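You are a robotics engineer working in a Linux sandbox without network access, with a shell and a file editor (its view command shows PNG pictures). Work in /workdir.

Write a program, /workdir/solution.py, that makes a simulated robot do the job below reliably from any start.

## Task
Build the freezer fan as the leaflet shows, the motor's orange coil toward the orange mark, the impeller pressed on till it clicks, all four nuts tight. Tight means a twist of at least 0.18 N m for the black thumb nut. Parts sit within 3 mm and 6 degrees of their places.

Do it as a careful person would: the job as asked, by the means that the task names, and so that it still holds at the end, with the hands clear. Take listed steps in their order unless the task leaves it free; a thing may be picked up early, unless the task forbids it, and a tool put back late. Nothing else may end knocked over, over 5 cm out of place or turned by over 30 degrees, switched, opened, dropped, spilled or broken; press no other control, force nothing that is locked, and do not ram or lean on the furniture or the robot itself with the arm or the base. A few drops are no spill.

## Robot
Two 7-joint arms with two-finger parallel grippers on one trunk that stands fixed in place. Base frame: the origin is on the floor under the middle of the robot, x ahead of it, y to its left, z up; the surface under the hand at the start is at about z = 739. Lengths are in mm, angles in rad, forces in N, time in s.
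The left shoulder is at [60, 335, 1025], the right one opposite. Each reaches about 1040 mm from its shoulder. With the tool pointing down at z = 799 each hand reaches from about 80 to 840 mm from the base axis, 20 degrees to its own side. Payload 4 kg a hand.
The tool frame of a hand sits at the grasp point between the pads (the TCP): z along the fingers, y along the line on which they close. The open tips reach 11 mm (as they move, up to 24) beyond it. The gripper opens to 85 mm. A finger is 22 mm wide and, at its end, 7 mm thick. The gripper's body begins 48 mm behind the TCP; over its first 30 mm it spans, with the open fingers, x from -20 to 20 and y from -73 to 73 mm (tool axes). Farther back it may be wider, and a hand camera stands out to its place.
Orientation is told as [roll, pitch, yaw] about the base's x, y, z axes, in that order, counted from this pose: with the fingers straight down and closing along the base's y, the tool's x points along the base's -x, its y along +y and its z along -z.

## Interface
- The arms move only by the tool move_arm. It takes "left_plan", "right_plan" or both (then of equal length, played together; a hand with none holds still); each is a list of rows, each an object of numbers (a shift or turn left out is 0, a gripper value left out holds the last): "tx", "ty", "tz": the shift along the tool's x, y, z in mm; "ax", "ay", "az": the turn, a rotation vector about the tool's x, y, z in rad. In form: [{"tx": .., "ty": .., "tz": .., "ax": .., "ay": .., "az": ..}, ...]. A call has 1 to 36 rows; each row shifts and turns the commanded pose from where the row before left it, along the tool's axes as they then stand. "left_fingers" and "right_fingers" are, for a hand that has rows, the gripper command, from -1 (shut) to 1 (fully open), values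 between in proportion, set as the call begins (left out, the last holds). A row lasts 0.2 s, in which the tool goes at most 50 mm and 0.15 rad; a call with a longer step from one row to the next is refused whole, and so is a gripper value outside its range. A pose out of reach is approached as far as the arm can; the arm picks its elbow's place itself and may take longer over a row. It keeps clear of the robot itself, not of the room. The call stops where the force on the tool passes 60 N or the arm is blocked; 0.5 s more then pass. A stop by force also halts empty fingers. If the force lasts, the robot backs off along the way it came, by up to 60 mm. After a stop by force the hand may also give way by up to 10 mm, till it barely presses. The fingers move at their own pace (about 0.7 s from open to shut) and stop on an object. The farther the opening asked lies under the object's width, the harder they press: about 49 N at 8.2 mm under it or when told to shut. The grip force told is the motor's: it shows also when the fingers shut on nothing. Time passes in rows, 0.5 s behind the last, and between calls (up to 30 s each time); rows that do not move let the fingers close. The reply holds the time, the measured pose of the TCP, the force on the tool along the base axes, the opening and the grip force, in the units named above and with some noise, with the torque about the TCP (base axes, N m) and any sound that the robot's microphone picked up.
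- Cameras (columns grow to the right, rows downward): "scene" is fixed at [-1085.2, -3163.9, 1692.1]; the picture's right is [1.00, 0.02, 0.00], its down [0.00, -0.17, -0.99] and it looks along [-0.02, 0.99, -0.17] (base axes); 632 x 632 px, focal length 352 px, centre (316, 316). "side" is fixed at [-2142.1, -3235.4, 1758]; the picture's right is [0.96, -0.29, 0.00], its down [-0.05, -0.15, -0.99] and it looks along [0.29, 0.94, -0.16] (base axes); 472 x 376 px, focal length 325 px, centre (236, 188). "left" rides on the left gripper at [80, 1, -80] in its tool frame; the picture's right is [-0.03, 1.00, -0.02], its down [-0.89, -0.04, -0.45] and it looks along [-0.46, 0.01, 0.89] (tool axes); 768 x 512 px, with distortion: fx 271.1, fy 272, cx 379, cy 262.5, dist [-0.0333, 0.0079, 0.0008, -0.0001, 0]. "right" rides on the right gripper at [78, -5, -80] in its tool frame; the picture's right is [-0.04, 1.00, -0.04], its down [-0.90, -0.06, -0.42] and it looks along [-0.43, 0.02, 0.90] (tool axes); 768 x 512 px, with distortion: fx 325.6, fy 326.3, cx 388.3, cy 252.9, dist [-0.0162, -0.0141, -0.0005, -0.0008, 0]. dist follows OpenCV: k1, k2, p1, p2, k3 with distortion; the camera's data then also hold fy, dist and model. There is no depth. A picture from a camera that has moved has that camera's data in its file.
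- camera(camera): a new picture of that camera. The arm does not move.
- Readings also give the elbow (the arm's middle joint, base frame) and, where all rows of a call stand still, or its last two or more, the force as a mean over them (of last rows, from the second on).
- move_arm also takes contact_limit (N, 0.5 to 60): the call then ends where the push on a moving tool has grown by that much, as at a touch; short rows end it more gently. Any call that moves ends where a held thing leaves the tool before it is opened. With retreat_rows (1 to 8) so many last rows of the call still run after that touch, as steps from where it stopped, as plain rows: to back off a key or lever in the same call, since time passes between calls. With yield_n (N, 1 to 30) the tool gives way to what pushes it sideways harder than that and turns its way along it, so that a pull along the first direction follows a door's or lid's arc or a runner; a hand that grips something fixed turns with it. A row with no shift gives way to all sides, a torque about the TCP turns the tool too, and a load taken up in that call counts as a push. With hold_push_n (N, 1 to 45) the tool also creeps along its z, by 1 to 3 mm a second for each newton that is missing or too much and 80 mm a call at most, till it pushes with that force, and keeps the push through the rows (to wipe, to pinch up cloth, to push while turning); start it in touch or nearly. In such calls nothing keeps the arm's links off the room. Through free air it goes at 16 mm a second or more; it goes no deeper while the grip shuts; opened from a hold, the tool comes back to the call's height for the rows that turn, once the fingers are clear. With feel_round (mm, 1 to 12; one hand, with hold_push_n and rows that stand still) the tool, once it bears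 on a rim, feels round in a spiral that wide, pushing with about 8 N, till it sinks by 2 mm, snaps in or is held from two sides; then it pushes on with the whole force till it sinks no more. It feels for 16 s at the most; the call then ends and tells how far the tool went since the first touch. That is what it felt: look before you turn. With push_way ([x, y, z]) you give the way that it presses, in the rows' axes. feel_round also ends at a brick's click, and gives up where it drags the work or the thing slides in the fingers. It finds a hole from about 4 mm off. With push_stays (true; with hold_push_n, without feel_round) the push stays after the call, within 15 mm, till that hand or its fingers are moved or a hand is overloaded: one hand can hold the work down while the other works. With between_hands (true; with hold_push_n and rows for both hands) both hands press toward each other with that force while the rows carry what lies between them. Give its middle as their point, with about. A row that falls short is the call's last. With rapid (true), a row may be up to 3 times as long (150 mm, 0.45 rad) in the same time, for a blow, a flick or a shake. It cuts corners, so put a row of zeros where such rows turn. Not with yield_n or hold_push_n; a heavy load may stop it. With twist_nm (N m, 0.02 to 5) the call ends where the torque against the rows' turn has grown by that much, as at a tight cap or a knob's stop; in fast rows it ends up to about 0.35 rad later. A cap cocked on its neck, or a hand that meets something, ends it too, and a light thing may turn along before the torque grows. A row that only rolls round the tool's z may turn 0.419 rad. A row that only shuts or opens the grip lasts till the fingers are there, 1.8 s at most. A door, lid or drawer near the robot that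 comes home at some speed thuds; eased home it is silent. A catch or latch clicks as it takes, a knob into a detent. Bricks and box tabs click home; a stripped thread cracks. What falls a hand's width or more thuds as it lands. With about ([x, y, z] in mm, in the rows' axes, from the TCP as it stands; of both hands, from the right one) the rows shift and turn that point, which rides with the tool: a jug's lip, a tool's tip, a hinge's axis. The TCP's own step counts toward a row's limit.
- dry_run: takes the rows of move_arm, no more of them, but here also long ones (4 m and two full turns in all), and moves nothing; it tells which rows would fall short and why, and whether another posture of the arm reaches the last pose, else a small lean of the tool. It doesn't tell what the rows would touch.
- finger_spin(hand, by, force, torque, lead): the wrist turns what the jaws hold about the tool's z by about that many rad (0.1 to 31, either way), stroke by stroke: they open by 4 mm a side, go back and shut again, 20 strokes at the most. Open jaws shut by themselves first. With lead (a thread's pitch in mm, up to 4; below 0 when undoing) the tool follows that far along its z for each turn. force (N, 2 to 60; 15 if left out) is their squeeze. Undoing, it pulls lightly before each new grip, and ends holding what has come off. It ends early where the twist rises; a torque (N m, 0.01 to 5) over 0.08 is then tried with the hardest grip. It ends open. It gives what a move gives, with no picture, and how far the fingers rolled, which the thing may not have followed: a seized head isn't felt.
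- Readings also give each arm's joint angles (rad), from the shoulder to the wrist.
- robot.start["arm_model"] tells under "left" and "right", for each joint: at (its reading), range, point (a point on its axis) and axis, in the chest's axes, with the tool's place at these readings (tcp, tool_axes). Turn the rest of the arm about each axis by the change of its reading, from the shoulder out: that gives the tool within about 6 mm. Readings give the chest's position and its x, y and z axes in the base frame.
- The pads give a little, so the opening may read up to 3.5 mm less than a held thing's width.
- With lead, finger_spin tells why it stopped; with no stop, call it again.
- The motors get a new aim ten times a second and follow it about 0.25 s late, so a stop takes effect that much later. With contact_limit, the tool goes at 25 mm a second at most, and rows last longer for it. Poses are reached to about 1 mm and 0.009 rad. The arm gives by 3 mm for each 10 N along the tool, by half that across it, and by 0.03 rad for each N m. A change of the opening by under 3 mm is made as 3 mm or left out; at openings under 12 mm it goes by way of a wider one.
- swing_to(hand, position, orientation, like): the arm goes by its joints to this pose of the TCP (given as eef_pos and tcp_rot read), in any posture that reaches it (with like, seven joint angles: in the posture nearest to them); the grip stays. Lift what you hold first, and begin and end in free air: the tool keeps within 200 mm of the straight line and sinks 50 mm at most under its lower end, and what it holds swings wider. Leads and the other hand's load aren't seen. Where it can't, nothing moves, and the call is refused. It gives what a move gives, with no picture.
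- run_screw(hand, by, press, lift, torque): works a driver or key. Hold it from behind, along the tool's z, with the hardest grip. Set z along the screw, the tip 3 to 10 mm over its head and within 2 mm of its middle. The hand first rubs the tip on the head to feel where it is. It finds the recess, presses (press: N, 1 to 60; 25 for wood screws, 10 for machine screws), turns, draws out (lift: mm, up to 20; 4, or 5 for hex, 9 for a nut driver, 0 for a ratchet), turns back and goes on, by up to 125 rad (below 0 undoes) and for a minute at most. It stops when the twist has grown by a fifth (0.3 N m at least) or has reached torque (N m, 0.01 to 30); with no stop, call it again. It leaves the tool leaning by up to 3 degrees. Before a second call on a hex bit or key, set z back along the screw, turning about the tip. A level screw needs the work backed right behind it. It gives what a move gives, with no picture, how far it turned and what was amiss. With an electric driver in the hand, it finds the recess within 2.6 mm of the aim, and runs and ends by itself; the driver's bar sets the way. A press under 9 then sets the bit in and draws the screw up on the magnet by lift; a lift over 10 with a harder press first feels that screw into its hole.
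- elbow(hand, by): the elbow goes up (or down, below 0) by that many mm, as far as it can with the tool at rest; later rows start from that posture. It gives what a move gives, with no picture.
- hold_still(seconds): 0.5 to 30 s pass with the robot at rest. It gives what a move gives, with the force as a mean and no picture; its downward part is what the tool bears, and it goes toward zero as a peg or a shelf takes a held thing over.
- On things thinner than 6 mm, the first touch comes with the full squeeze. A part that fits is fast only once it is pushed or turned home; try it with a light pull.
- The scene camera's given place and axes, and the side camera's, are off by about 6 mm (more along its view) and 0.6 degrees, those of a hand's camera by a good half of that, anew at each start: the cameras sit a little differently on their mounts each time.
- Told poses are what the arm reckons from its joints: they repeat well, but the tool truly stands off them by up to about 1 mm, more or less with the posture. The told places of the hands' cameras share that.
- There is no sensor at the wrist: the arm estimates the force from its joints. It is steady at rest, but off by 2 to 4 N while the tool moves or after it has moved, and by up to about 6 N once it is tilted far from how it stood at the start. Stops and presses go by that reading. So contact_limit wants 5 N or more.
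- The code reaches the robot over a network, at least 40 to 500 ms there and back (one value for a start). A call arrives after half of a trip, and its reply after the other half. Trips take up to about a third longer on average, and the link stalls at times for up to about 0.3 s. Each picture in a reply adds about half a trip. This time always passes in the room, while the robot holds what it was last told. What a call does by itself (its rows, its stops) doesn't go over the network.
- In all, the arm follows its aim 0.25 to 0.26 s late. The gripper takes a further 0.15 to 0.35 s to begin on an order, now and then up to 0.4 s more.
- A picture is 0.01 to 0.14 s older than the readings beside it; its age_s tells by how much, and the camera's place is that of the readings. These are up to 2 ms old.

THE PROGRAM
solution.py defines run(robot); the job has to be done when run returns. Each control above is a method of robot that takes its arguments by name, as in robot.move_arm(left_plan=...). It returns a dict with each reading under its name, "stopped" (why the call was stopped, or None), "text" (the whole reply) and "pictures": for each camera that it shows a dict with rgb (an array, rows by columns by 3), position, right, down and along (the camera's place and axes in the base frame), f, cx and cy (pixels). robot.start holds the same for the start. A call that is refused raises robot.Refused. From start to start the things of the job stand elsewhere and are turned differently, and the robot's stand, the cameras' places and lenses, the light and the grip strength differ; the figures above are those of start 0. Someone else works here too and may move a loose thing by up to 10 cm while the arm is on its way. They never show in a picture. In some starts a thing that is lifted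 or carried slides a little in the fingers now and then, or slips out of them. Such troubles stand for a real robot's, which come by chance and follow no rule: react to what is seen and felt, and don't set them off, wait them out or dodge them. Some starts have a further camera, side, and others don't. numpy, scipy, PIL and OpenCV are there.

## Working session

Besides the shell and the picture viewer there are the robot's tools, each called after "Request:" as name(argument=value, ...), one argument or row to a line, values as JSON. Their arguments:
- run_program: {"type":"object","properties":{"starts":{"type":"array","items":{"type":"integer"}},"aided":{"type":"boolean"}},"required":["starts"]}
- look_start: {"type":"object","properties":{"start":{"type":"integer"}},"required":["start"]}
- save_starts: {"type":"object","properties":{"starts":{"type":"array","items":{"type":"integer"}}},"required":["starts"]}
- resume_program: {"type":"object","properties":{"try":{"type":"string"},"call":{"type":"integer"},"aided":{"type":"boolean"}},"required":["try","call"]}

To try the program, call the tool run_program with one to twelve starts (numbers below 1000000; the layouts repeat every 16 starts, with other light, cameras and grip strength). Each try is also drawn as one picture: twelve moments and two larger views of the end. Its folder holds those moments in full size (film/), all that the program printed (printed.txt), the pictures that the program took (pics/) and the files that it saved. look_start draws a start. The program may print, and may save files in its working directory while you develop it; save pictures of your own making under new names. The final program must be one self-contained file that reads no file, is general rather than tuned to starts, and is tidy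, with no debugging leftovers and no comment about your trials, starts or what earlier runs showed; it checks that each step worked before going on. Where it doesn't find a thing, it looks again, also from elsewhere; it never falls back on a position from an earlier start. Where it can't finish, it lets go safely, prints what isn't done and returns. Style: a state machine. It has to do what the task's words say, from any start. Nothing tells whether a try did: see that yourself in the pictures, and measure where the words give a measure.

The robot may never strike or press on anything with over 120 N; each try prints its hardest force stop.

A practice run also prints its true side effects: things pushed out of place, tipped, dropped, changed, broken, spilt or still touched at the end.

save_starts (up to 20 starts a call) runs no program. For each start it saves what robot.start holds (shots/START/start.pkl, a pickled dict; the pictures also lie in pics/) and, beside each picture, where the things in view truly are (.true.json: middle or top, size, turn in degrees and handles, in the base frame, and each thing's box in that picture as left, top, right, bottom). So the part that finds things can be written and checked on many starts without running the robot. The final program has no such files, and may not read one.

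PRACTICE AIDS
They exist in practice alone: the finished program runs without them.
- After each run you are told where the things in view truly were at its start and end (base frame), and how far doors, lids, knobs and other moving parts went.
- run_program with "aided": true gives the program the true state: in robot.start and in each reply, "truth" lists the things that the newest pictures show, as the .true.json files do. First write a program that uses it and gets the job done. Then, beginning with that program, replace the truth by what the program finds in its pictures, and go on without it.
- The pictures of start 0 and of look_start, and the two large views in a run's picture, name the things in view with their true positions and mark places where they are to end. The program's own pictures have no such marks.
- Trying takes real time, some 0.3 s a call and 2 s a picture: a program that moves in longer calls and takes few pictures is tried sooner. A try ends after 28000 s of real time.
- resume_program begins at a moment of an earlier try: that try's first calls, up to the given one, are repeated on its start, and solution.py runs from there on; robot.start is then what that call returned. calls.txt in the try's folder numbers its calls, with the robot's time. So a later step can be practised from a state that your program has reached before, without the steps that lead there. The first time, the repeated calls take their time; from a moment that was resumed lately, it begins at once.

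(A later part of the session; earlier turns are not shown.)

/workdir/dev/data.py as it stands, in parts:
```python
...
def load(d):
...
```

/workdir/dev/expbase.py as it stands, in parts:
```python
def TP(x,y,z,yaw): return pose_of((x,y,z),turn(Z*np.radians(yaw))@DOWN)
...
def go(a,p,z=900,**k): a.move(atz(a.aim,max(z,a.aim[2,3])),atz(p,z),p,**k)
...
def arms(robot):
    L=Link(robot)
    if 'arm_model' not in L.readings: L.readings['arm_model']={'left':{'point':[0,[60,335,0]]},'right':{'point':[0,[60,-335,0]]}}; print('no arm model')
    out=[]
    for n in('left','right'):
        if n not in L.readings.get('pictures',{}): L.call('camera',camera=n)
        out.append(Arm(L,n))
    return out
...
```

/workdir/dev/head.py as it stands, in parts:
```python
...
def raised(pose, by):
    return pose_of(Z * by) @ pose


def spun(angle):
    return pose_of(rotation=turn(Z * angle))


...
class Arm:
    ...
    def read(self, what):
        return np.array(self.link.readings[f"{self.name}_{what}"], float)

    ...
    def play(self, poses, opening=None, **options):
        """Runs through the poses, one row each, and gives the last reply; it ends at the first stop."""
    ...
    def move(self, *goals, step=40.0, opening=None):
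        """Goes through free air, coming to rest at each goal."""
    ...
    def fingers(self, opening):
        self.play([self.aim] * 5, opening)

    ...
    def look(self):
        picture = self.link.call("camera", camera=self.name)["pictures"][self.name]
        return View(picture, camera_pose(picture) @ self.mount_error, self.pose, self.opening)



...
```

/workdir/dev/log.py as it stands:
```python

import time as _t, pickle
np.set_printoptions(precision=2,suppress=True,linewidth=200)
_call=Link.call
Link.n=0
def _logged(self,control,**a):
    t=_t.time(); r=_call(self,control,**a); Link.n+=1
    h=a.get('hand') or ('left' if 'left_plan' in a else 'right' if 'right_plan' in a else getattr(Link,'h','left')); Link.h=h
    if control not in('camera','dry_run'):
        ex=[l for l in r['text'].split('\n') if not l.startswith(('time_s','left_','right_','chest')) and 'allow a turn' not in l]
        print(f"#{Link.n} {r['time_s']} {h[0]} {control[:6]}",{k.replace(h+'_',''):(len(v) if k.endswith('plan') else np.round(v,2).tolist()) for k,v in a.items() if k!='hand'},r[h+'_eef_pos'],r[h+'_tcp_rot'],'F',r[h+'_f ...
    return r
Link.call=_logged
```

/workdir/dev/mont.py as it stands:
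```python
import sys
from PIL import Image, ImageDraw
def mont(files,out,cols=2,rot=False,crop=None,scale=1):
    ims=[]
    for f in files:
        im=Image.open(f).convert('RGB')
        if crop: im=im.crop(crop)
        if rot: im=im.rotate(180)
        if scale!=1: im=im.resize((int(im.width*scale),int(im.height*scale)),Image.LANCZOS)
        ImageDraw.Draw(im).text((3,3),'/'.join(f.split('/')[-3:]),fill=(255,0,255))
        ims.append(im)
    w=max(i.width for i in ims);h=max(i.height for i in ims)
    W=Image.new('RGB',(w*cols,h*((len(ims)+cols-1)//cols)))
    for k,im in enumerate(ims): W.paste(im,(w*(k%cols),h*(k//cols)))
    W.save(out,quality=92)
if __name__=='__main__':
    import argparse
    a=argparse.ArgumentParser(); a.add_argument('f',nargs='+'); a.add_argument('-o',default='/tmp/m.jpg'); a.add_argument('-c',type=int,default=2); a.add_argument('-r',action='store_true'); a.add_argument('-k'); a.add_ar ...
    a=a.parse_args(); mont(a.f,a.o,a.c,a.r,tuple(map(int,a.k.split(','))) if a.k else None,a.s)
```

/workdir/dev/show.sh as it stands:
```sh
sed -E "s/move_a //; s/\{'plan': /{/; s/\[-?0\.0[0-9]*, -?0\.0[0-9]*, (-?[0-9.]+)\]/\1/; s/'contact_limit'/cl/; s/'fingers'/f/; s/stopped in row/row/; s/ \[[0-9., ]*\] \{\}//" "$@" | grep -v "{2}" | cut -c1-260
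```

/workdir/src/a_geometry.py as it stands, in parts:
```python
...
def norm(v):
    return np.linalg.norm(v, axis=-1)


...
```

```bash
cd /workdir && cat > /tmp/a.py <<'E'
import glob,pickle,numpy as np
for d in sorted(glob.glob('runs/011*')):
    M,T=pickle.load(open(d+'/meta.pkl','rb'))
    print(d,[(t['name'],t['centre'],t.get('size'),t.get('yaw')) for t in T if 'cupboard' in t['name'] and 'door' in t['name']][:2])
print(sorted({t['name'] for t in T}))
E
python /tmp/a.py | cut -c1-600; grep -h -o '"name": "cleaning cupboard first door"[^}]*' shots/*/pics/*.true.json | cut -c1-200 | sort -u | head -20
```

```text
runs/011_start12 [('cleaning cupboard first door', [144.0, 624.0, 945.0], None, None)]
runs/011_start13 [('cleaning cupboard first door', [58.0, 612.0, 957.0], None, None)]
runs/011_start15 [('cleaning cupboard first door', [42.0, 562.0, 954.0], None, None)]
runs/011_start2 [('cleaning cupboard first door', [153.0, 662.0, 947.0], None, None)]
runs/011_start3 [('cleaning cupboard first door', [176.0, 588.0, 946.0], None, None)]
runs/011_start4 [('cleaning cupboard first door', [223.0, 509.0, 962.0], None, None)]
runs/011_start5 [('cleaning cupboard first door', [85.0, 602.0, 945.0], None, None)]
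runs/011_start8 [('cleaning cupboard first door', [315.0, 558.0, 945.0], None, None)]
['black thumb nut', 'cleaning cupboard first door', 'drip ring', 'fan base plate', 'fan guard', 'fan impeller', 'fan motor', 'fan motor board', 'fan shroud', 'fan spacer', 'motor cushion']
"name": "cleaning cupboard first door", "centre": [171.0, 552.0, 961.0], "handles": [[20.0, 493.0, 937.0]], "moves": "turns", "axis": [0.0, 0.0, 1.0], "pivot": [357.0, 563.0, 7.0], "now": 0.0, "shut_o
"name": "cleaning cupboard first door", "centre": [205.0, 477.0, 953.0], "handles": [[45.0, 450.0, 929.0]], "moves": "turns", "axis": [0.0, 0.0, 1.0], "pivot": [390.0, 450.0, -1.0], "now": 0.0, "shut_
"name": "cleaning cupboard first door", "centre": [206.0, 556.0, 945.0], "handles": [[47.0, 525.0, 921.0]], "moves": "turns", "axis": [0.0, 0.0, 1.0], "pivot": [391.0, 534.0, -9.0], "now": 0.0, "shut_
"name": "cleaning cupboard first door", "centre": [211.0, 651.0, 950.0], "handles": [[58.0, 597.0, 926.0]], "moves": "turns", "axis": [0.0, 0.0, 1.0], "pivot": [397.0, 654.0, -4.0], "now": 0.0, "shut_
"name": "cleaning cupboard first door", "centre": [223.0, 509.0, 962.0], "handles": [[66.0, 469.0, 938.0]], "moves": "turns", "axis": [0.0, 0.0, 1.0], "pivot": [409.0, 496.0, 8.0], "now": 0.0, "shut_o
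"name": "cleaning cupboard first door", "centre": [315.0, 558.0, 945.0], "handles": [[156.0, 533.0, 921.0]], "moves": "turns", "axis": [0.0, 0.0, 1.0], "pivot": [500.0, 527.0, -9.0], "now": 0.0, "shut
"name": "cleaning cupboard first door", "centre": [316.0, 558.0, 945.0], "handles": [[156.0, 533.0, 921.0]], "moves": "turns", "axis": [0.0, 0.0, 1.0], "pivot": [500.0, 527.0, -9.0], "now": 0.0, "shut
```

```bash
cd /workdir && cat > /tmp/a.py <<'E'
import sys,os; sys.path.insert(0,'/workdir'); import truth,numpy as np
for i in range(16):
    for t in truth.load(i):
        if t['name'].endswith('base plate') and 'yaw' in t:
            c=np.array(t['centre'][:2]); a=np.radians(t['yaw'])+np.pi/4+np.arange(4)*np.pi/2; S=c+85*np.c_[np.cos(a),np.sin(a)]
            D=np.array([np.linalg.norm(S-(60,s*335),axis=1) for s in(1,-1)])
            print(i,c,t['yaw'],'centre',[int(np.linalg.norm(c-(60,s*335))) for s in(1,-1)],'studs',D.min(0).round(),D.max(1).round(),t.get('mass'))
E
python /tmp/a.py; sh dev/show.sh runs/009_start0/printed.txt | grep -E "^[A-Z]|'f|f:" | cut -c1-150 | head -40;  sh dev/show.sh runs/010_start0/printed.txt | head -50 | cut -c1-220
```

```text
0 [ 625. -153.] -139.0 centre [746, 593] studs [567. 673. 630. 516.] [816. 673.] None
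1 [643. -44.] -117.0 centre [695, 651] studs [644. 736. 632. 568.] [763. 736.] None
2 [687.  88.] 8.0 centre [673, 756] studs [701. 592. 656. 756.] [756. 837.] None
3 [655. -25.] -172.0 centre [695, 670] studs [595. 712. 709. 611.] [780. 749.] None
4 [676. -96.] -100.0 centre [751, 660] studs [686. 744. 646. 579.] [832. 744.] None
5 [577.  32.] 81.0 centre [599, 634] studs [522. 549. 641. 638.] [678. 719.] None
6 [736.  11.] 61.0 centre [749, 759] studs [696. 676. 748. 815.] [815. 843.] None
7 [620.  31.] -92.0 centre [637, 668] studs [689. 669. 557. 585.] [718. 753.] None
8 [722. -82.] -53.0 centre [782, 708] studs [784. 752. 636. 672.] [861. 784.] None
9 [689. -88.] 86.0 centre [758, 675] studs [652. 596. 709. 756.] [840. 756.] None
10 [685.  69.] -164.0 centre [679, 744] studs [670. 764. 693. 595.] [764. 820.] None
11 [729.  92.] -1.0 centre [711, 793] studs [753. 636. 679. 789.] [789. 877.] None
12 [564. -30.] -107.0 centre [622, 589] studs [591. 664. 547. 504.] [700. 674.] None
13 [528.  39.] 0.0 centre [553, 599] studs [578. 471. 515. 614.] [637. 684.] None
14 [707. -83.] -130.0 centre [770, 694] studs [675. 776. 721. 613.] [839. 776.] None
15 [584.   9.] 134.0 centre [617, 626] studs [546. 583. 691. 578.] [691. 699.] None
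#3 11.9 r {16, f: 0.55} [623.9, -154.6, 788.1] -2.436 F [0.9, 0.2, -1.3] Mz -0.02 w 66.2 0.1  (2.7s)
#5 15.8 r {5, f: 0.13} [624.4, -154.3, 766.5] -2.435 F [-0.2, -0.6, -0.3] Mz 0.0 w 55.1 38.9  (2.4s)
#7 23.1 r {5, f: 0.55} [480.6, -115.1, 766.2] -1.834 F [0.3, 0.4, -0.6] Mz -0.01 w 65.9 0.0  (1.7s)
PLATE 480.6 -114.39999999999999 -105.08045962699299
CUSHION
#9 36.2 l {32, f: -0.62} [521.3, 54.7, 802.9] -1.744 F [-1.2, 0.2, 0.8] Mz 0.16 w 15.9 0.1  (4.3s)
#11 40.3 l {5, f: -1.0} [522.0, 55.5, 778.4] -1.74 F [-0.6, 0.2, 0.6] Mz 0.15 w 4.8 46.9  (3.5s)
#17 51.7 l {5, f: -0.62} [500.9, -119.7, 776.6] -1.836 F [-0.8, 1.7, 0.8] Mz 0.14 w 15.9 0.0  (1.9s)
MOTOR
#20 57.7 l {16, f: 0.39} [508.5, 156.1, 808.8] -2.742 F [-0.2, 0.4, -0.7] Mz 0.08 w 59.6 0.0  (2.3s)
#22 61.6 l {5, f: -0.08} [508.8, 156.2, 784.0] -2.742 F [-1.9, 1.1, -0.2] Mz 0.11 w 48.5 41.3  (3.1s)
#27 72.8 l {5, f: 0.36} [480.3, -114.4, 786.2] 2.882 F [-1.2, 0.7, 1.5] Mz 0.05 w 58.1 0.2  (2.0s)
RING
#31 85.3 r {21, f: -0.06} [689.4, -402.6, 798.3] -0.876 F [-0.8, 0.5, 1.0] Mz -0.01 w 40.0 0.0  (3.2s)
#34 90.4 r {5, f: -0.41} [689.7, -402.6, 773.9] -0.871 F [0.4, 0.5, -0.4] Mz 0.01 w 28.9 18.7  (1.7s)
#42 107.3 r {5, f: -0.06} [480.9, -114.6, 813.4] -1.838 F [-0.8, -0.1, -0.1] Mz 0.11 w 40.0 0.1  (2.8s)
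IMP
#45 113.1 r {15, f: -0.11} [494.1, -358.6, 813.1] -1.833 F [-0.8, -0.1, -0.2] Mz 0.04 w 37.4 0.0  (2.1s)
#47 117.0 r {5, f: -0.58} [494.3, -359.4, 790.1] -1.833 F [-0.6, -0.1, 0.4] Mz 0.08 w 26.3 38.8  (2.8s)
#64 142.5 r {5, f: -0.06} [480.9, -115.3, 839.9] -1.834 F [0.2, -0.3, -0.3] Mz -0.04 w 40.0 0.1  (4.5s)
SPACER
#68 152.8 l {14, f: -0.29} [563.6, 234.3, 834.4] 3.141 F [-1.1, 0.8, -0.4] Mz 0.11 w 30.0 0.0  (2.3s)
#70 156.7 l {5, f: -0.67} [564.1, 235.2, 808.2] 3.141 F [-0.9, 0.0, 2.5] Mz 0.14 w 18.9 23.9  (2.8s)
#76 173.8 l {5, f: -0.29} [523.2, -188.1, 806.7] 3.14 F [-0.4, 1.5, 1.1] Mz 0.18 w 30.0 0.1  (3.2s)
SPACER
#79 180.7 l {19, f: -0.29} [579.6, 130.4, 833.3] -1.569 F [-0.4, 1.6, 0.2] Mz 0.15 w 30.0 0.0  (2.8s)
#81 184.6 l {5, f: -0.67} [579.9, 130.6, 808.3] -1.569 F [-0.1, -0.7, 2.5] Mz 0.21 w 18.5 19.1  (2.8s)
#87 200.3 l {5, f: -0.29} [553.8, -72.0, 806.6] -1.571 F [-1.4, 0.5, 0.9] Mz 0.18 w 30.0 0.1  (2.7s)
SPACER
#90 207.1 l {19, f: -0.29} [746.5, 208.1, 833.0] 3.136 F [-1.8, -0.3, 0.1] Mz 0.13 w 30.0 0.0  (2.8s)
#92 211.0 l {5, f: -0.67} [745.6, 208.7, 808.7] -3.14 F [0.2, 1.2, 0.9] Mz 0.25 w 18.5 18.9  (3.0s)
#98 228.1 l {5, f: -0.29} [438.5, -41.0, 807.3] -3.141 F [-0.8, 0.5, 0.9] Mz 0.22 w 30.0 0.1  (3.7s)
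SPACER
#101 233.7 l {13, f: -0.29} [580.8, 162.8, 833.4] 3.141 F [-1.5, 0.1, -0.2] Mz 0.12 w 30.0 0.0  (2.4s)
#103 237.7 l {5, f: -0.67} [581.2, 162.3, 808.9] -3.142 F [-0.5, 1.2, 0.2] Mz 0.07 w 19.2 23.3  (2.6s)
SETBACK the left arm stopped on its way: row 8 (left hand): the held thing left the tool; the commanded pose is now the measured one
#111 257.5 l {5, f: -0.29} [407.1, -156.9, 802.5] 3.142 F [-0.3, 0.9, 2.1] Mz 0.14 w 30.0 0.0  (1.4s)
SHROUD
#115 264.4 l {17, f: -0.65} [696.4, 111.4, 816.9] -3.063 F [-1.5, 0.4, 0.4] Mz 0.17 w 14.8 0.0  (2.6s)
#117 268.5 l {5, f: -1.0} [696.7, 111.1, 792.7] -3.063 F [-0.9, 0.2, 1.6] Mz 0.17 w 4.8 46.3  (3.1s)
#3 499.1 r finger {'by': 20, 'lead': 1.0, 'torque': 0.3} [521.6, -189.8, 865.2] 1.747 F [0.8, -0.3, -0.7] Mz 0.02 w 37.7 0.1 fingers rolled: 7.784 | strokes: 5 | stopped: the twist at the wrist rose to the torque asked f
time_s: 499.1
left_eef_pos: [319.0, 334.8, 1000.6]
left_tcp_rot: -2.662
left_ft_force: [-1.4, 0.2, -0.1]
left_mean force: [-1.4, 0.19, -0.06]
left_moment: [-0.18, -0.36, 0.19]
left_width: 15.9
left_grasp_force: 0.1
left_joint angles: [0.211, -0.066, 0.215, 2.08, 0.021, 1.127, -0.487]
left_elbow: [34.9, 340.9, 1445.1]
right_eef_pos: [521.6, -189.8, 865.2]
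right_tcp_rot: 1.747
right_ft_force: [0.8, -0.3, -0.7]
right_mean force: [0.95, -0.17, -0.67]
right_moment: [0.11, 0.09, 0.02]
right_width: 37.7
right_grasp_force: 0.1
right_joint angles: [0.604, 0.641, 0.485, 1.644, -0.34, 0.958, -1.393]
right_elbow: [272.1, -191.1, 1360.9]
chest position: [0.0, 0.1, 1024.7]
chest axes: [[1.0, 0.0, 0.0], [0.0, 1.0, 0.0], 1.0]
fingers rolled: 7.784
strokes: 5
stopped: the twist at the wrist rose to the torque asked for
{'stopped': 'the twist at the wrist rose to the torque asked for', 'time_s': 499.1, 'chest position': [0.0, 0.1, 1024.7], 'chest axes': [[1.0, 0.0, 0.0], [0.0, 1.0, 0.0], 1.0], 'fingers rolled': 7.784, 'strokes': 5}
   TRUTH black thumb nut [521.0, -189.0, 840.0] -65.0 0 [833.0, 848.0]
   TRUTH black thumb nut [502.0, 250.0, 755.0] -61.0 0 [748.0, 762.0]
   TRUTH fan base plate [481.0, -115.0, 795.0] -107.0 0 [739.0, 850.0]
roll (np.float64(1.440996793464822), array([-0.01,  0.01,  0.  ]))
#6 502.6 r {5, f: -0.76} [521.5, -189.9, 865.2] 1.745 F [-1.0, -1.1, -0.4] Mz -0.06 w 24.8 48.8  (5.6s)
[ 0.2  -0.45 -0.06]
#7 506.1 r {15, 'twist_nm': 0.3} [521.4, -190.2, 865.2] 1.611 F [-2.6, 0.4, -0.2] Mz 0.12 w 24.8 49.5 row 8 (right hand): the torque grew by the amount asked; the commanded pose is now the measured one (13.8s)
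[-0.11 -0.4   0.12]
#8 507.6 r {3} [521.3, -190.1, 865.1] 1.611 F [0.8, -0.2, -1.5] Mz 0.15 w 24.8 49.4  (5.4s)
   TRUTH black thumb nut [521.0, -190.0, 840.0] -72.0 0 [833.0, 848.0]
   TRUTH black thumb nut [502.0, 250.0, 755.0] -61.0 0 [748.0, 762.0]
   TRUTH fan base plate [484.0, -114.0, 795.0] -109.0 0 [739.0, 850.0]
#11 510.9 r {5, f: -0.15} [521.5, -189.9, 864.9] 1.613 F [0.1, -0.2, -1.2] Mz 0.1 w 35.5 0.2  (4.6s)
NUT2
#13 518.8 r {29, f: -0.13} [652.0, -360.9, 802.0] -1.829 F [-0.1, -0.8, -1.2] Mz -0.01 w 35.5 0.0  (3.5s)
#14 520.4 r {4} [652.0, -360.9, 776.6] -1.829 F [-0.5, -0.7, 0.8] Mz 0.05 w 35.5 0.1  (0.9s)
#15 522.8 r {5, f: -0.6} [652.0, -360.9, 776.9] -1.829 F [-0.6, -0.7, 0.8] Mz 0.04 w 25.2 43.0  (2.0s)
pick off [0.   0.1  0.21]
#16 524.7 r {5} [651.9, -360.5, 836.7] -1.829 F [-0.4, -0.6, -1.6] Mz -0.03 w 25.2 43.2  (1.8s)
   TRUTH fan base plate [484.0, -114.0, 795.0] -109.0 0 [739.0, 850.0]
#18 530.0 r {20} [556.2, -73.4, 885.2] -0.002 F [-0.3, -0.6, -0.8] Mz 0.01 w 25.2 43.5  (4.8s)
#21 534.0 r {13, cl: 6} [555.8, -73.1, 878.7] -0.004 F [-0.3, -1.1, 0.6] Mz 0.07 w 25.2 43.7 row 7 (right hand): TOUCH (3.6s)
seat -0.39038376857217827
   TRUTH black thumb nut [521.0, -190.0, 840.0] -72.0 0 [833.0, 848.0]
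```

```bash
cd /workdir && grep -n -A14 finger_spin runs/010_start0/calls.txt | tail -22 | cut -c1-150; head -5 runs/010_start0/calls.txt | cut -c1-200; grep -n -E "^def |^class " dev/head.py | tr '\n' ' ' | cut -c1-1500
cat > dev/exp4.py <<'E'
def roll(a,by,n=2,post=3,**k):
    p=a.aim; return a.play([p@spun(by*min(1,(i+1)/n)) for i in range(n+post)],**k)
def st(a):
    a.look(); print('    ',[(t['name'][-5:],t['centre'],t.get('yaw')) for t in a.link.readings['truth'] if t['name'].endswith(('plate','nut')) and t['centre'][2]>780])
def run(robot):
    l,r=arms(robot)
    roll(r,-.1); roll(r,.1); st(r); r.fingers(10); r.play([r.aim]*5,hold_push_n=25)
    for i in range(6):
        roll(r,.04,hold_push_n=25); 
        if i%2: st(r)
    r.fingers(36); st(r)
E
cat dev/head.py dev/log.py dev/expbase.py dev/exp4.py > solution.py; grep -c _logged dev/head.py
```

```text
153:153 391.8 s finger_spin
154-154 392.1 s camera
155:155 452.8 s finger_spin
156-156 453.1 s camera
157-157 453.6 s camera
158:158 499.1 s finger_spin
159-159 499.5 s camera
160-160 500.0 s camera
161-161 502.6 s move_arm
162-162 506.1 s move_arm
163-163 507.6 s move_arm
164-164 507.9 s camera
165-165 508.4 s camera
166-166 510.9 s move_arm
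167-167 512.1 s move_arm
168-168 518.8 s move_arm
169-169 520.4 s move_arm
170-170 522.8 s move_arm
171-171 524.7 s move_arm
172-172 525.0 s camera
1 3.5 s swing_to
2 7.5 s swing_to
3 11.9 s move_arm
4 13.6 s move_arm
5 15.8 s move_arm
25:def norm(v): 29:def unit(v): 33:def wrap(angle): 37:def turn(rotvec): 41:def rotvec_of(matrix): 45:def pose_of(position=(0, 0, 0), rotation=None): 53:def inverse(pose): 57:def apply(pose, points): 61:def raised(pose, by): 65:def spun(angle): 69:def swing(source, target): 75:def tilt_of(pose): 79:def yaw_of(pose): 83:def polar(radius, angle, z=0.0): 87:def blur(image, sigma): 91:def disc(radius): 96:def sample(image, pixels): 105:class Solid: 160:def block(half_x, half_y, low, high, at=(0, 0), yaw=0.0, hole=None): 166:def tube(radius, low, high, at=(0, 0), bore=0.0): 172:def line(corners, closed=False, step=2.5, radius=0.0): 183:def circle(size, z, at=(0, 0), count=32, radius=0.0): 189:def rod(radius, low, high, at=(0, 0), step=2.5): 193:def corners_of(half_x, half_y, at=(0, 0)): 197:def frame(half_x, half_y, z, at=(0, 0), step=2.5): 204:class View: 281:def tip_reach(opening): 286:def finger_solids(opening, margin=0.0): 305:class Setback(Exception): 309:class Link: 325:def camera_pose(picture): 330:def fell_short(reply): 334:class Arm: 442:def _logged(self,control,**a): 
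2
```

```bash
cd /workdir && cat dev/head.py dev/expbase.py dev/exp4.py > solution.py; python -c "import ast;ast.parse(open('solution.py').read())"
```

```text
(no output)
```

Request:
resume_program(
  try="010_start0",
  call=166,
  aided=true,
)

```text
start 0: the program ran to its end; ended at 536 s after 18 calls; force stops 0; side effects: the hand isn't clear of fan guard; picture: runs/012_start0/film.png
truly, at the start (base frame, mm): fan base plate middle [625.0, -153.0, 795.0], turned -139.0 degrees; motor cushion middle [501.0, 60.0, 755.0], turned -100.0 degrees; fan motor middle [501.0, 153.0, 780.0], turned -67.0 degrees; drip ring middle [690.0, -402.0, 753.0], turned 125.0 degrees; fan shroud middle [701.0, 56.0, 766.0], turned -176.0 degrees; fan guard middle [676.0, -545.0, 756.0], turned -169.0 degrees; fan spacer middle [564.0, 235.0, 772.0], turned -42.0 degrees; fan spacer middle [580.0, 131.0, 772.0], turned -92.0 degrees; fan spacer middle [746.0, 209.0, 772.0], turned 178.0 degrees; fan spacer middle [581.0, 163.0, 772.0], turned 97.0 degrees; fan impeller middle [495.0, -359.0, 762.0], turned -63.0 degrees; black thumb nut middle [485.0, -444.0, 755.0], turned -25.0 degrees; black thumb nut middle [502.0, 250.0, 755.0], turned -61.0 degrees; black thumb nut middle [652.0, -361.0, 755.0], turned 131.0 degrees; black thumb nut middle [366.0, -476.0, 755.0], turned -97.0 degrees; fan motor board middle [627.0, 121.0, 744.0], turned -100.0 degrees
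truly, at the end (base frame, mm): fan base plate middle [487.0, -113.0, 795.0], turned -111.0 degrees; motor cushion middle [488.0, -113.0, 753.0], turned -111.0 degrees; fan motor middle [480.0, -110.0, 782.0], turned -110.0 degrees; fan shroud middle [488.0, -113.0, 812.0], turned 159.0 degrees; fan guard middle [487.0, -112.0, 838.0], turned 159.0 degrees; fan spacer middle [523.0, -190.0, 770.0], turned -47.0 degrees; fan spacer middle [565.0, -78.0, 770.0], turned -96.0 degrees; fan spacer middle [452.0, -36.0, 770.0], turned 173.0 degrees; fan spacer middle [620.0, 88.0, 757.0], turned 98.0 degrees; fan impeller middle [488.0, -113.0, 812.0], turned -68.0 degrees; black thumb nut middle [522.0, -190.0, 840.0], turned -82.0 degrees; black thumb nut middle [502.0, 250.0, 755.0], turned -61.0 degrees; black thumb nut middle [652.0, -361.0, 755.0], turned 131.0 degrees; cleaning cupboard first door middle [205.0, 477.0, 953.0], turned to 0.0 degrees (shut 0.0, open 95.0); fan guard board middle [550.0, -443.0, 744.0], turned -115.0 degrees; fan motor board middle [627.0, 121.0, 744.0], turned -100.0 degrees
truly, parts that move: cleaning cupboard first door turns from 0 (shut) to 95 (open) degrees: 0 at the start, 0 to 0 on the way, 0 at the end
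#3 513.8 r move_a {'plan': 5} [521.3, -189.9, 864.8] [0.014, 0.009, 1.711] F [0.4, -0.7, 0.5] Mz -0.09 w 35.5 0.1  (1.1s)
#4 515.6 r move_a {'plan': 5} [521.5, -190.1, 865.0] [0.014, 0.008, 1.616] F [0.3, -1.0, -0.8] Mz 0.03 w 35.5 0.0  (1.1s)
     [('plate', [484.0, -114.0, 795.0], -109.0), ('b nut', [521.0, -190.0, 840.0], -72.0)]
#6 518.5 r move_a {'plan': 5, 'fingers': -0.76} [521.4, -190.3, 865.2] [0.014, 0.008, 1.616] F [-0.1, -1.6, -1.1] Mz 0.0 w 24.8 48.5  (6.9s)
#7 520.4 r move_a {'plan': 5, 'hold_push_n': 25} [521.5, -190.4, 865.1] [0.01, 0.005, 1.616] F [-7.8, -3.2, 25.7] Mz 0.05 w 24.8 48.5  (7.0s)
#8 522.2 r move_a {'plan': 5, 'hold_push_n': 25} [521.6, -190.3, 864.9] [0.012, 0.007, 1.585] F [-9.1, -3.4, 26.4] Mz 0.39 w 24.8 49.4  (7.3s)
#9 524.1 r move_a {'plan': 5, 'hold_push_n': 25} [521.6, -190.3, 864.7] [0.013, 0.007, 1.543] F [-7.1, -3.4, 24.6] Mz 0.33 w 24.8 48.6  (6.5s)
     [('plate', [485.0, -114.0, 795.0], -109.0), ('b nut', [521.0, -190.0, 840.0], -75.0)]
#11 526.5 r move_a {'plan': 5, 'hold_push_n': 25} [521.6, -190.4, 864.6] [0.014, 0.005, 1.506] F [-7.3, -3.0, 23.6] Mz 0.3 w 24.8 48.5  (6.9s)
#12 528.3 r move_a {'plan': 5, 'hold_push_n': 25} [521.6, -190.3, 864.4] [0.011, 0.005, 1.469] F [-7.3, -3.0, 24.4] Mz 0.21 w 24.8 48.7  (6.6s)
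     [('plate', [485.0, -114.0, 795.0], -109.0), ('b nut', [521.0, -190.0, 840.0], -78.0)]
#14 530.7 r move_a {'plan': 5, 'hold_push_n': 25} [522.2, -190.0, 864.4] [0.01, 0.009, 1.426] F [-6.3, -2.7, 25.8] Mz 0.23 w 24.8 49.0  (9.2s)
#15 532.5 r move_a {'plan': 5, 'hold_push_n': 25} [522.2, -189.9, 864.2] [0.008, 0.011, 1.384] F [-5.1, -3.7, 22.8] Mz 0.25 w 24.8 49.2  (8.1s)
     [('plate', [487.0, -113.0, 795.0], -111.0), ('b nut', [522.0, -190.0, 840.0], -82.0)]
#17 535.7 r move_a {'plan': 5, 'fingers': -0.15} [523.0, -190.0, 864.0] [0.009, 0.01, 1.381] F [-0.6, -0.1, -1.5] Mz -0.02 w 35.5 0.0  (6.8s)
     [('plate', [487.0, -113.0, 795.0], -111.0), ('b nut', [522.0, -190.0, 840.0], -82.0)]
```

```bash
cd /workdir && cat > dev/exp4.py <<'E'
def roll(a,by,n=2,post=3,**k):
    p=a.aim; return a.play([p@spun(by*min(1,(i+1)/n)) for i in range(n+post)],**k)
def st(a):
    a.look(); print('    ',[(t['name'][-5:],t['centre'],t.get('yaw')) for t in a.link.readings['truth'] if t['name'].endswith(('plate','nut')) and t['centre'][2]>780])
def run(robot):
    l,r=arms(robot)
    p=TP(446.7,-37.7,862,-90); go(l,raised(p,30),opening=20); l.move(p,step=8); l.fingers(0)
    r.fingers(10)
    for i in range(12):
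        roll(r,.1); print('   ',r.read('moment'),r.read('mean force'),l.read('ft_force'))
        if i%2: st(r)
    r.fingers(36); st(r)
E
cat dev/head.py dev/expbase.py dev/exp4.py > solution.py
```

```text
(no output)
```

Request:
resume_program(
  try="010_start0",
  call=166,
  aided=true,
)

```text
start 0: the program ran to its end; ended at 551 s after 26 calls; force stops 0; side effects: fan base is still touched; picture: runs/013_start0/film.png
truly, at the start (base frame, mm): fan base plate middle [625.0, -153.0, 795.0], turned -139.0 degrees; motor cushion middle [501.0, 60.0, 755.0], turned -100.0 degrees; fan motor middle [501.0, 153.0, 780.0], turned -67.0 degrees; drip ring middle [690.0, -402.0, 753.0], turned 125.0 degrees; fan shroud middle [701.0, 56.0, 766.0], turned -176.0 degrees; fan guard middle [676.0, -545.0, 756.0], turned -169.0 degrees; fan spacer middle [564.0, 235.0, 772.0], turned -42.0 degrees; fan spacer middle [580.0, 131.0, 772.0], turned -92.0 degrees; fan spacer middle [746.0, 209.0, 772.0], turned 178.0 degrees; fan spacer middle [581.0, 163.0, 772.0], turned 97.0 degrees; fan impeller middle [495.0, -359.0, 762.0], turned -63.0 degrees; black thumb nut middle [485.0, -444.0, 755.0], turned -25.0 degrees; black thumb nut middle [502.0, 250.0, 755.0], turned -61.0 degrees; black thumb nut middle [652.0, -361.0, 755.0], turned 131.0 degrees; black thumb nut middle [366.0, -476.0, 755.0], turned -97.0 degrees; fan motor board middle [627.0, 121.0, 744.0], turned -100.0 degrees
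truly, at the end (base frame, mm): fan base plate middle [483.0, -114.0, 795.0], turned -111.0 degrees; motor cushion middle [483.0, -114.0, 753.0], turned -111.0 degrees; fan motor middle [476.0, -112.0, 782.0], turned -110.0 degrees; drip ring middle [483.0, -115.0, 792.0], turned 64.0 degrees; fan shroud middle [483.0, -114.0, 812.0], turned 159.0 degrees; fan guard middle [483.0, -114.0, 838.0], turned 159.0 degrees; fan spacer middle [518.0, -192.0, 770.0], turned -47.0 degrees; fan spacer middle [561.0, -79.0, 770.0], turned -96.0 degrees; fan spacer middle [448.0, -37.0, 770.0], turned 173.0 degrees; fan spacer middle [620.0, 88.0, 757.0], turned 98.0 degrees; fan impeller middle [484.0, -115.0, 812.0], turned -68.0 degrees; black thumb nut middle [517.0, -192.0, 840.0], turned -104.0 degrees; black thumb nut middle [502.0, 250.0, 755.0], turned -61.0 degrees; black thumb nut middle [652.0, -361.0, 755.0], turned 131.0 degrees; fan motor board middle [627.0, 121.0, 744.0], turned -100.0 degrees; fan guard board middle [550.0, -443.0, 744.0], turned -115.0 degrees
truly, parts that move: cleaning cupboard first door turns from 0 (shut) to 95 (open) degrees: 0 at the start, 0 to 0 on the way, 0 at the end
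'plan': 5} [520.7, -190.2, 865.2] [0.014, 0.016, 1.326] F [-0.3, -1.2, -0.8] Mz 0.17 w 24.8 48.8  (8.8s)
    [0.16 0.13 0.17] [-1.49 -1.48 -0.22] [ 1.1 -0.3  0.5]
#11 530.8 r move_a {'plan': 5} [520.7, -190.2, 865.1] [0.016, 0.016, 1.229] F [-3.9, -0.8, -0.7] Mz 0.29 w 24.8 48.7  (8.0s)
    [-0.13 -0.47  0.29] [-3.58 -0.95 -0.19] [ 1.4 -0.4  0.3]
     [('plate', [484.0, -114.0, 795.0], -110.0), ('b nut', [520.0, -191.0, 840.0], -92.0)]
#13 533.2 r move_a {'plan': 5} [520.8, -190.2, 865.0] [0.012, 0.012, 1.131] F [-3.2, -1.2, -1.1] Mz 0.31 w 25.2 49.1  (8.9s)
    [-0.08 -0.3   0.31] [-3.04 -1.36 -0.5 ] [ 1.6 -0.5  0.3]
#14 535.0 r move_a {'plan': 5} [521.0, -189.9, 865.0] [0.01, 0.016, 1.028] F [-2.4, 0.7, 0.5] Mz 0.55 w 25.2 48.4  (7.6s)
    [0.07 0.18 0.55] [-3.28  0.9  -0.94] [1.4 0.  0.2]
     [('plate', [484.0, -114.0, 795.0], -110.0), ('b nut', [520.0, -191.0, 840.0], -100.0)]
#16 537.4 r move_a {'plan': 5} [521.0, -189.6, 864.9] [0.009, 0.019, 0.928] F [-3.9, -1.2, 1.2] Mz 0.46 w 25.5 48.6  (7.9s)
    [ 0.2  -0.16  0.46] [-2.43 -1.26 -0.1 ] [ 2.  -0.2  0. ]
#17 539.2 r move_a {'plan': 5} [521.0, -189.7, 864.8] [0.011, 0.016, 0.827] F [-0.7, 2.3, -1.0] Mz 0.18 w 25.5 48.8  (6.8s)
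    [-0.14 -0.32  0.18] [-0.91  1.66 -0.75] [ 1.9 -0.5  0.3]
     [('plate', [484.0, -114.0, 795.0], -110.0), ('b nut', [520.0, -191.0, 840.0], -102.0)]
#19 541.6 r move_a {'plan': 5} [521.0, -189.9, 864.8] [0.009, 0.017, 0.723] F [-2.1, 0.6, -0.5] Mz 0.21 w 25.2 48.8  (7.6s)
    [0.22 0.41 0.21] [-2.22  1.02 -0.63] [ 1.8 -0.7  0. ]
#20 543.5 r move_a {'plan': 5} [521.8, -189.8, 864.5] [0.005, 0.019, 0.625] F [-1.9, 0.3, 0.1] Mz 0.12 w 24.8 49.1  (7.4s)
    [0.47 0.27 0.12] [-1.96  0.29 -0.47] [ 1.5 -0.9  0.1]
     [('plate', [484.0, -114.0, 795.0], -110.0), ('b nut', [520.0, -191.0, 840.0], -102.0)]
#22 545.8 r move_a {'plan': 5} [521.6, -189.9, 864.4] [-0.002, 0.016, 0.527] F [-0.9, -1.1, -0.8] Mz 0.39 w 24.8 48.3  (9.0s)
    [0.41 0.13 0.39] [-0.88 -0.68 -0.77] [ 1.4 -0.4  0. ]
#23 547.7 r move_a {'plan': 5} [520.7, -190.4, 864.6] [0.0, 0.023, 0.433] F [-2.8, -2.4, 0.0] Mz 0.46 w 25.2 48.3  (7.5s)
    [0.53 0.11 0.46] [-2.82 -2.21  0.35] [1.7 0.1 0.7]
     [('plate', [483.0, -114.0, 795.0], -111.0), ('b nut', [517.0, -192.0, 840.0], -104.0)]
#25 550.5 r move_a {'plan': 5, 'fingers': -0.15} [521.5, -190.4, 864.8] [-0.002, 0.014, 0.417] F [-0.7, -1.3, -0.1] Mz 0.03 w 35.9 0.0  (8.3s)
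     [('plate', [483.0, -114.0, 795.0], -111.0), ('b nut', [517.0, -192.0, 840.0], -104.0)]
```

```bash
cd /workdir && head -14 runs/013_start0/printed.txt | cut -c1-200; python dev/mont.py $(ls runs/013_start0/pics/*right.png | tail -7 | sed -n '1p;7p') -c 2; sed -n '50,100p' runs/010_start0/printed.txt | cut -c1-230 | head -30
```

```text
#3 516.4 l move_a {'plan': 16, 'fingers': -0.53} [446.9, -38.2, 892.0] [0.002, -0.002, -1.569] F [-0.1, -0.3, 0.9] Mz 0.2 w 20.0 0.1  (2.5s)
#4 518.2 l move_a {'plan': 5} [446.7, -37.2, 861.7] [0.002, -0.002, -1.569] F [-0.9, -0.1, 0.2] Mz 0.22 w 20.0 0.1  (1.0s)
#5 520.7 l move_a {'plan': 5, 'fingers': -1.0} [446.8, -37.2, 861.9] [0.002, -0.002, -1.569] F [-0.4, -0.3, 0.6] Mz 0.27 w 5.2 47.3  (5.8s)
#6 522.9 r move_a {'plan': 5, 'fingers': -0.76} [521.2, -189.8, 865.1] [0.014, 0.009, 1.613] F [-0.8, -1.0, -1.1] Mz -0.12 w 24.8 48.8  (8.9s)
#7 524.8 r move_a {'plan': 5} [520.8, -190.0, 865.3] [0.016, 0.009, 1.524] F [-4.0, -1.1, -1.0] Mz 0.14 w 24.8 48.8  (8.5s)
    [ 0.05 -0.58  0.14] [-3.22 -1.11  0.06] [0.3 0.  0.3]
#8 526.6 r move_a {'plan': 5} [520.9, -190.1, 865.2] [0.019, 0.01, 1.428] F [-2.8, -0.4, -1.3] Mz 0.4 w 24.8 48.5  (8.3s)
    [0.08 0.24 0.4 ] [-3.64 -0.72 -0.91] [ 0.9 -0.2  0. ]
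     [('plate', [484.0, -114.0, 795.0], -110.0), ('b nut', [521.0, -190.0, 840.0], -82.0)]
#10 529.0 r move_a {'plan': 5} [520.7, -190.2, 865.2] [0.014, 0.016, 1.326] F [-0.3, -1.2, -0.8] Mz 0.17 w 24.8 48.8  (8.8s)
    [0.16 0.13 0.17] [-1.49 -1.48 -0.22] [ 1.1 -0.3  0.5]
#11 530.8 r move_a {'plan': 5} [520.7, -190.2, 865.1] [0.016, 0.016, 1.229] F [-3.9, -0.8, -0.7] Mz 0.29 w 24.8 48.7  (8.0s)
    [-0.13 -0.47  0.29] [-3.58 -0.95 -0.19] [ 1.4 -0.4  0.3]
     [('plate', [484.0, -114.0, 795.0], -110.0), ('b nut', [520.0, -191.0, 840.0], -92.0)]
#21 534.0 r move_a {'plan': 13, 'contact_limit': 6} [555.8, -73.1, 878.7] [0.0, -0.002, -0.004] F [-0.3, -1.1, 0.6] Mz 0.07 w 25.2 43.7 stopped in row 7 (right hand): TOUCH (3.6s)
seat -0.39038376857217827
   TRUTH black thumb nut [521.0, -190.0, 840.0] -72.0 0 [833.0, 848.0] [26.0, 26.0, 15.0] {}
   TRUTH black thumb nut [502.0, 250.0, 755.0] -61.0 0 [748.0, 762.0] [26.0, 26.0, 15.0] {}
   TRUTH black thumb nut [557.0, -73.0, 857.0] -125.0 0 [850.0, 864.0] [26.0, 26.0, 15.0] {}
#23 540.1 r move_a {'plan': 13, 'twist_nm': 0.15} [555.1, -73.5, 879.0] [-0.002, 0.002, 0.986] F [0.7, 0.9, -1.3] Mz 0.12 w 25.2 42.9  (10.5s)
[-0.09  0.    0.12] [ 1.04  1.01  1.24  1.36 -0.94  1.41 -1.99]
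   TRUTH black thumb nut [521.0, -190.0, 840.0] -72.0 0 [833.0, 848.0] [26.0, 26.0, 15.0] {}
   TRUTH black thumb nut [502.0, 250.0, 755.0] -61.0 0 [748.0, 762.0] [26.0, 26.0, 15.0] {}
   TRUTH black thumb nut [556.0, -72.0, 857.0] -68.0 0 [850.0, 864.0] [26.0, 26.0, 15.0] {}
#25 547.0 r move_a {'plan': 16, 'fingers': -0.18} [556.0, -73.6, 878.7] [0.0, -0.001, 0.005] F [-0.4, -0.5, -0.3] Mz 0.01 w 35.1 0.1 heard: thud (5.1s)
#26 548.6 r move_a {'plan': 4, 'fingers': -0.48} [555.8, -73.9, 877.4] [0.0, -0.001, 0.003] F [-0.5, 0.1, -0.4] Mz 0.0 w 22.6 0.1  (0.9s)
#27 553.9 r move_a {'plan': 13, 'twist_nm': 0.15} [555.4, -73.0, 877.5] [-0.002, 0.0, 0.979] F [-0.7, -1.2, -0.2] Mz 0.0 w 21.8 0.1  (2.9s)
[ 0.28 -0.19  0.  ] [ 1.04  1.01  1.24  1.36 -0.95  1.41 -1.99]
   TRUTH black thumb nut [521.0, -190.0, 840.0] -72.0 0 [833.0, 848.0] [26.0, 26.0, 15.0] {}
   TRUTH black thumb nut [502.0, 250.0, 755.0] -61.0 0 [748.0, 762.0] [26.0, 26.0, 15.0] {}
#29 560.7 r move_a {'plan': 16, 'fingers': -0.18} [555.9, -73.8, 877.5] [0.0, 0.003, 0.004] F [-0.5, 0.2, -1.1] Mz -0.12 w 35.1 0.1  (3.6s)
#30 562.4 r move_a {'plan': 4, 'fingers': -0.48} [555.7, -73.6, 877.5] [0.0, 0.003, 0.002] F [-0.6, 0.1, -1.0] Mz -0.12 w 21.8 0.1  (1.0s)
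#31 563.5 r move_a {'plan': 13, 'twist_nm': 0.15} [556.3, -74.2, 876.8] [0.0, 0.006, -0.098] F [-1.0, 0.6, -0.3] Mz -0.02 w 21.8 0.0 stopped in row 2 (right hand): the torque grew by the amount asked; the commanded pose is now the
[-0.03 -0.26 -0.02] [-0.03  1.03 -1.14  1.3   0.92  1.36  1.96]
   TRUTH black thumb nut [521.0, -190.0, 840.0] -72.0 0 [833.0, 848.0] [26.0, 26.0, 15.0] {}
   TRUTH black thumb nut [502.0, 250.0, 755.0] -61.0 0 [748.0, 762.0] [26.0, 26.0, 15.0] {}
   TRUTH black thumb nut [477.0, -16.0, 752.0] -136.0 90 [735.0, 769.0] [26.0, 26.0, 15.0] {}
#33 565.5 r move_a {'plan': 3} [556.1, -74.2, 875.8] [-0.002, 0.006, -0.096] F [-0.9, 0.2, -0.7] Mz 0.09 w 21.8 0.2  (0.9s)
   TRUTH fan base plate [484.0, -114.0, 795.0] -109.0 0 [739.0, 850.0] [155.0, 155.0, 110.0] {}
#35 568.1 r move_a {'plan': 4, 'fingers': -0.18} [556.2, -73.8, 876.1] [-0.002, 0.005, -0.004] F [-0.7, 0.2, -0.1] Mz 0.11 w 35.1 0.0  (1.2s)
#36 569.8 r move_a {'plan': 4, 'fingers': -0.48} [555.6, -72.6, 875.7] [-0.002, -0.003, -0.003] F [-0.2, -0.9, -0.8] Mz 0.02 w 21.8 0.1  (0.9s)
#37 575.0 r move_a {'plan': 13, 'twist_nm': 0.15} [555.1, -72.5, 874.9] [-0.007, 0.0, 0.974] F [-0.3, -0.3, 0.1] Mz 0.12 w 21.8 0.1  (3.1s)
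[ 0.   -0.11  0.12] [ 1.04  0.99  1.2   1.37 -0.92  1.37 -2.01]
   TRUTH black thumb nut [521.0, -190.0, 840.0] -72.0 0 [833.0, 848.0] [26.0, 26.0, 15.0] {}
```

View /tmp/m.jpg

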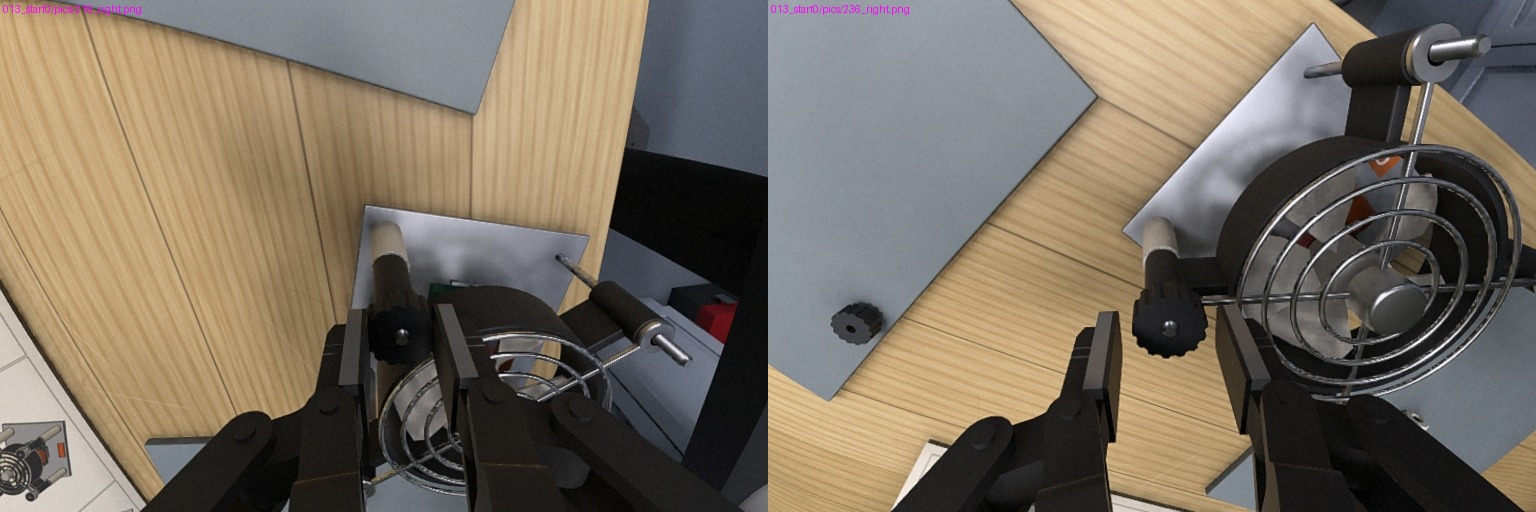

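```bash
cd /workdir && grep -B3 -A4 "finger {" runs/009_start0/printed.txt | cut -c1-250; sh dev/show.sh runs/009_start0/printed.txt | grep -E "^[A-Z]|seat|hold_push|cl:" | cut -c1-170 | head -60
```

```text
   TRUTH black thumb nut [523.0, -188.0, 845.0] -25.0 0 [838.0, 853.0] [26.0, 26.0, 15.0] {}
   TRUTH black thumb nut [502.0, 250.0, 755.0] -61.0 0 [748.0, 762.0] [26.0, 26.0, 15.0] {}
   TRUTH black thumb nut [652.0, -361.0, 755.0] 131.0 0 [748.0, 762.0] [26.0, 26.0, 15.0] {}
#153 391.8 r finger {'by': 12, 'lead': 1.5, 'torque': 0.25} [522.9, -188.3, 865.5] [0.005, 0.0, 1.88] F [-0.4, -0.4, -1.0] Mz -0.11 w 37.7 0.1 fingers rolled: 12.008 | strokes: 5 (118.8s)
seat -13.590383768572224
   TRUTH black thumb nut [523.0, -188.0, 844.0] 5.0 0 [836.0, 851.0] [26.0, 26.0, 15.0] {}
   TRUTH black thumb nut [502.0, 250.0, 755.0] -61.0 0 [748.0, 762.0] [26.0, 26.0, 15.0] {}
#155 452.8 r finger {'by': 12, 'lead': 1.5, 'torque': 0.25} [522.5, -188.7, 865.2] [0.012, -0.002, 2.436] F [-0.5, -0.6, -0.2] Mz -0.02 w 37.7 0.1 fingers rolled: 12.008 | strokes: 6 (142.4s)
seat -13.890383768572178
   TRUTH black thumb nut [522.0, -190.0, 842.0] 34.0 0 [834.0, 849.0] [26.0, 26.0, 15.0] {}
   TRUTH black thumb nut [502.0, 250.0, 755.0] -61.0 0 [748.0, 762.0] [26.0, 26.0, 15.0] {}
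PLATE 480.6 -114.39999999999999 -105.08045962699299
CUSHION
#16 49.4 l {7, cl: 6} [500.9, -119.7, 776.6] -1.836 F [-1.0, 1.6, 1.1] Mz 0.14 w 4.8 46.7 row 7 (left hand): TOUCH (3.5s)
seat 0.9314297616567728
MOTOR
#26 70.6 l {11, cl: 6} [480.3, -114.4, 786.2] 2.882 F [-0.8, 0.2, -0.5] Mz 0.04 w 48.5 41.6 row 11 (left hand): TOUCH (3.4s)
seat 0.8259181549976802
RING
#40 102.6 r {20, cl: 6} [480.6, -114.7, 813.4] -1.838 F [-1.0, 0.3, 1.0] Mz 0.04 w 28.9 18.7 row 20 (right hand): TOUCH (5.5s)
seat 0.7147078706015009
#41 104.6 r {6, 'hold_push_n': 12} [481.0, -114.5, 813.3] -1.84 F [-2.7, -1.8, 11.4] Mz 0.09 w 28.9 19.3  (4.0s)
seat 0.6147078706014781
IMP
#54 129.4 r {16, cl: 6} [480.7, -114.3, 841.0] -1.834 F [0.5, -0.5, 1.0] Mz 0.1 w 26.3 38.5 row 16 (right hand): TOUCH (5.2s)
seat 0.6733092880192544
#56 131.8 r {5, 'hold_push_n': 10} [480.9, -114.3, 840.8] -1.834 F [-0.6, -1.2, 9.4] Mz 0.1 w 26.3 38.6  (3.9s)
seat 0.4733092880192089
#58 134.2 r {5, 'hold_push_n': 20} [481.0, -114.3, 840.7] -1.834 F [-3.3, -3.1, 20.8] Mz 0.09 w 26.3 37.9  (4.1s)
seat 0.37330928801929986
#60 136.5 r {5, 'hold_push_n': 30} [480.9, -114.5, 839.6] -1.834 F [-5.1, -4.9, 29.3] Mz 0.06 w 26.3 38.5 heard: snap (4.5s)
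seat -0.7266907119807229
#62 138.9 r {5, 'hold_push_n': 40} [481.0, -114.4, 839.5] -1.834 F [-7.8, -6.1, 39.9] Mz 0.05 w 26.3 38.9  (4.3s)
seat -0.8266907119807456
SPACER
#74 166.4 l {10, cl: 6} [522.9, -188.2, 896.2] 3.14 F [-1.6, 0.9, 1.1] Mz 0.16 w 18.9 23.3  (3.8s)
#75 171.1 l {19, cl: 6} [523.1, -188.2, 806.6] 3.14 F [-1.6, 2.5, 5.6] Mz 0.18 w 18.9 23.5  (9.1s)
seat 0.39316982378238663
SPACER
#85 193.1 l {10, cl: 6} [553.6, -71.5, 895.7] -1.571 F [-0.8, 0.9, 0.5] Mz 0.1 w 18.5 19.3  (3.9s)
#86 198.1 l {19, cl: 6} [553.8, -72.0, 806.6] -1.571 F [-1.4, 0.5, 1.5] Mz 0.18 w 18.5 19.3 row 19 (left hand): TOUCH (8.7s)
seat 0.39316982378238663
SPACER
#96 220.8 l {11, cl: 6} [438.4, -40.8, 896.8] -3.141 F [-1.4, -0.3, 1.3] Mz 0.24 w 18.5 19.3  (5.4s)
#97 225.4 l {19, cl: 6} [438.5, -41.2, 807.3] -3.141 F [-2.4, 1.5, 6.2] Mz 0.23 w 18.5 19.2  (9.9s)
seat 1.0931698237823184
SPACER
SETBACK the left arm stopped on its way: row 8 (left hand): the held thing left the tool; the commanded pose is now the measured one
#109 250.4 l {10, cl: 6} [406.8, -156.9, 895.4] 3.142 F [0.0, 1.6, 1.0] Mz 0.19 w 14.1 0.0  (1.7s)
#110 255.0 l {19, cl: 6} [407.2, -157.1, 802.7] 3.142 F [-0.3, 0.9, 2.0] Mz 0.14 w 14.1 0.0  (2.7s)
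seat -3.5068301762175906
SHROUD
#125 285.8 l {33, cl: 6} [495.2, -60.6, 839.8] 2.878 F [-1.6, 1.9, 0.4] Mz 0.24 w 4.8 46.4 row 33 (left hand): TOUCH (14.7s)
seat 0.4683485566956733
GUARD
#140 316.9 r {15, cl: 6} [480.8, -114.1, 859.6] -1.833 F [0.4, -1.5, -0.5] Mz 0.09 w 22.9 41.8 row 15 (right hand): TOUCH (7.2s)
seat -0.3988138557760976
NUT
#151 341.8 r {24, cl: 6} [522.8, -188.0, 867.1] -1.834 F [0.5, 0.3, 0.6] Mz 0.12 w 25.2 38.8 row 22 (right hand): TOUCH (10.7s)
seat -11.990383768572201
seat -13.590383768572224
seat -13.890383768572178
```

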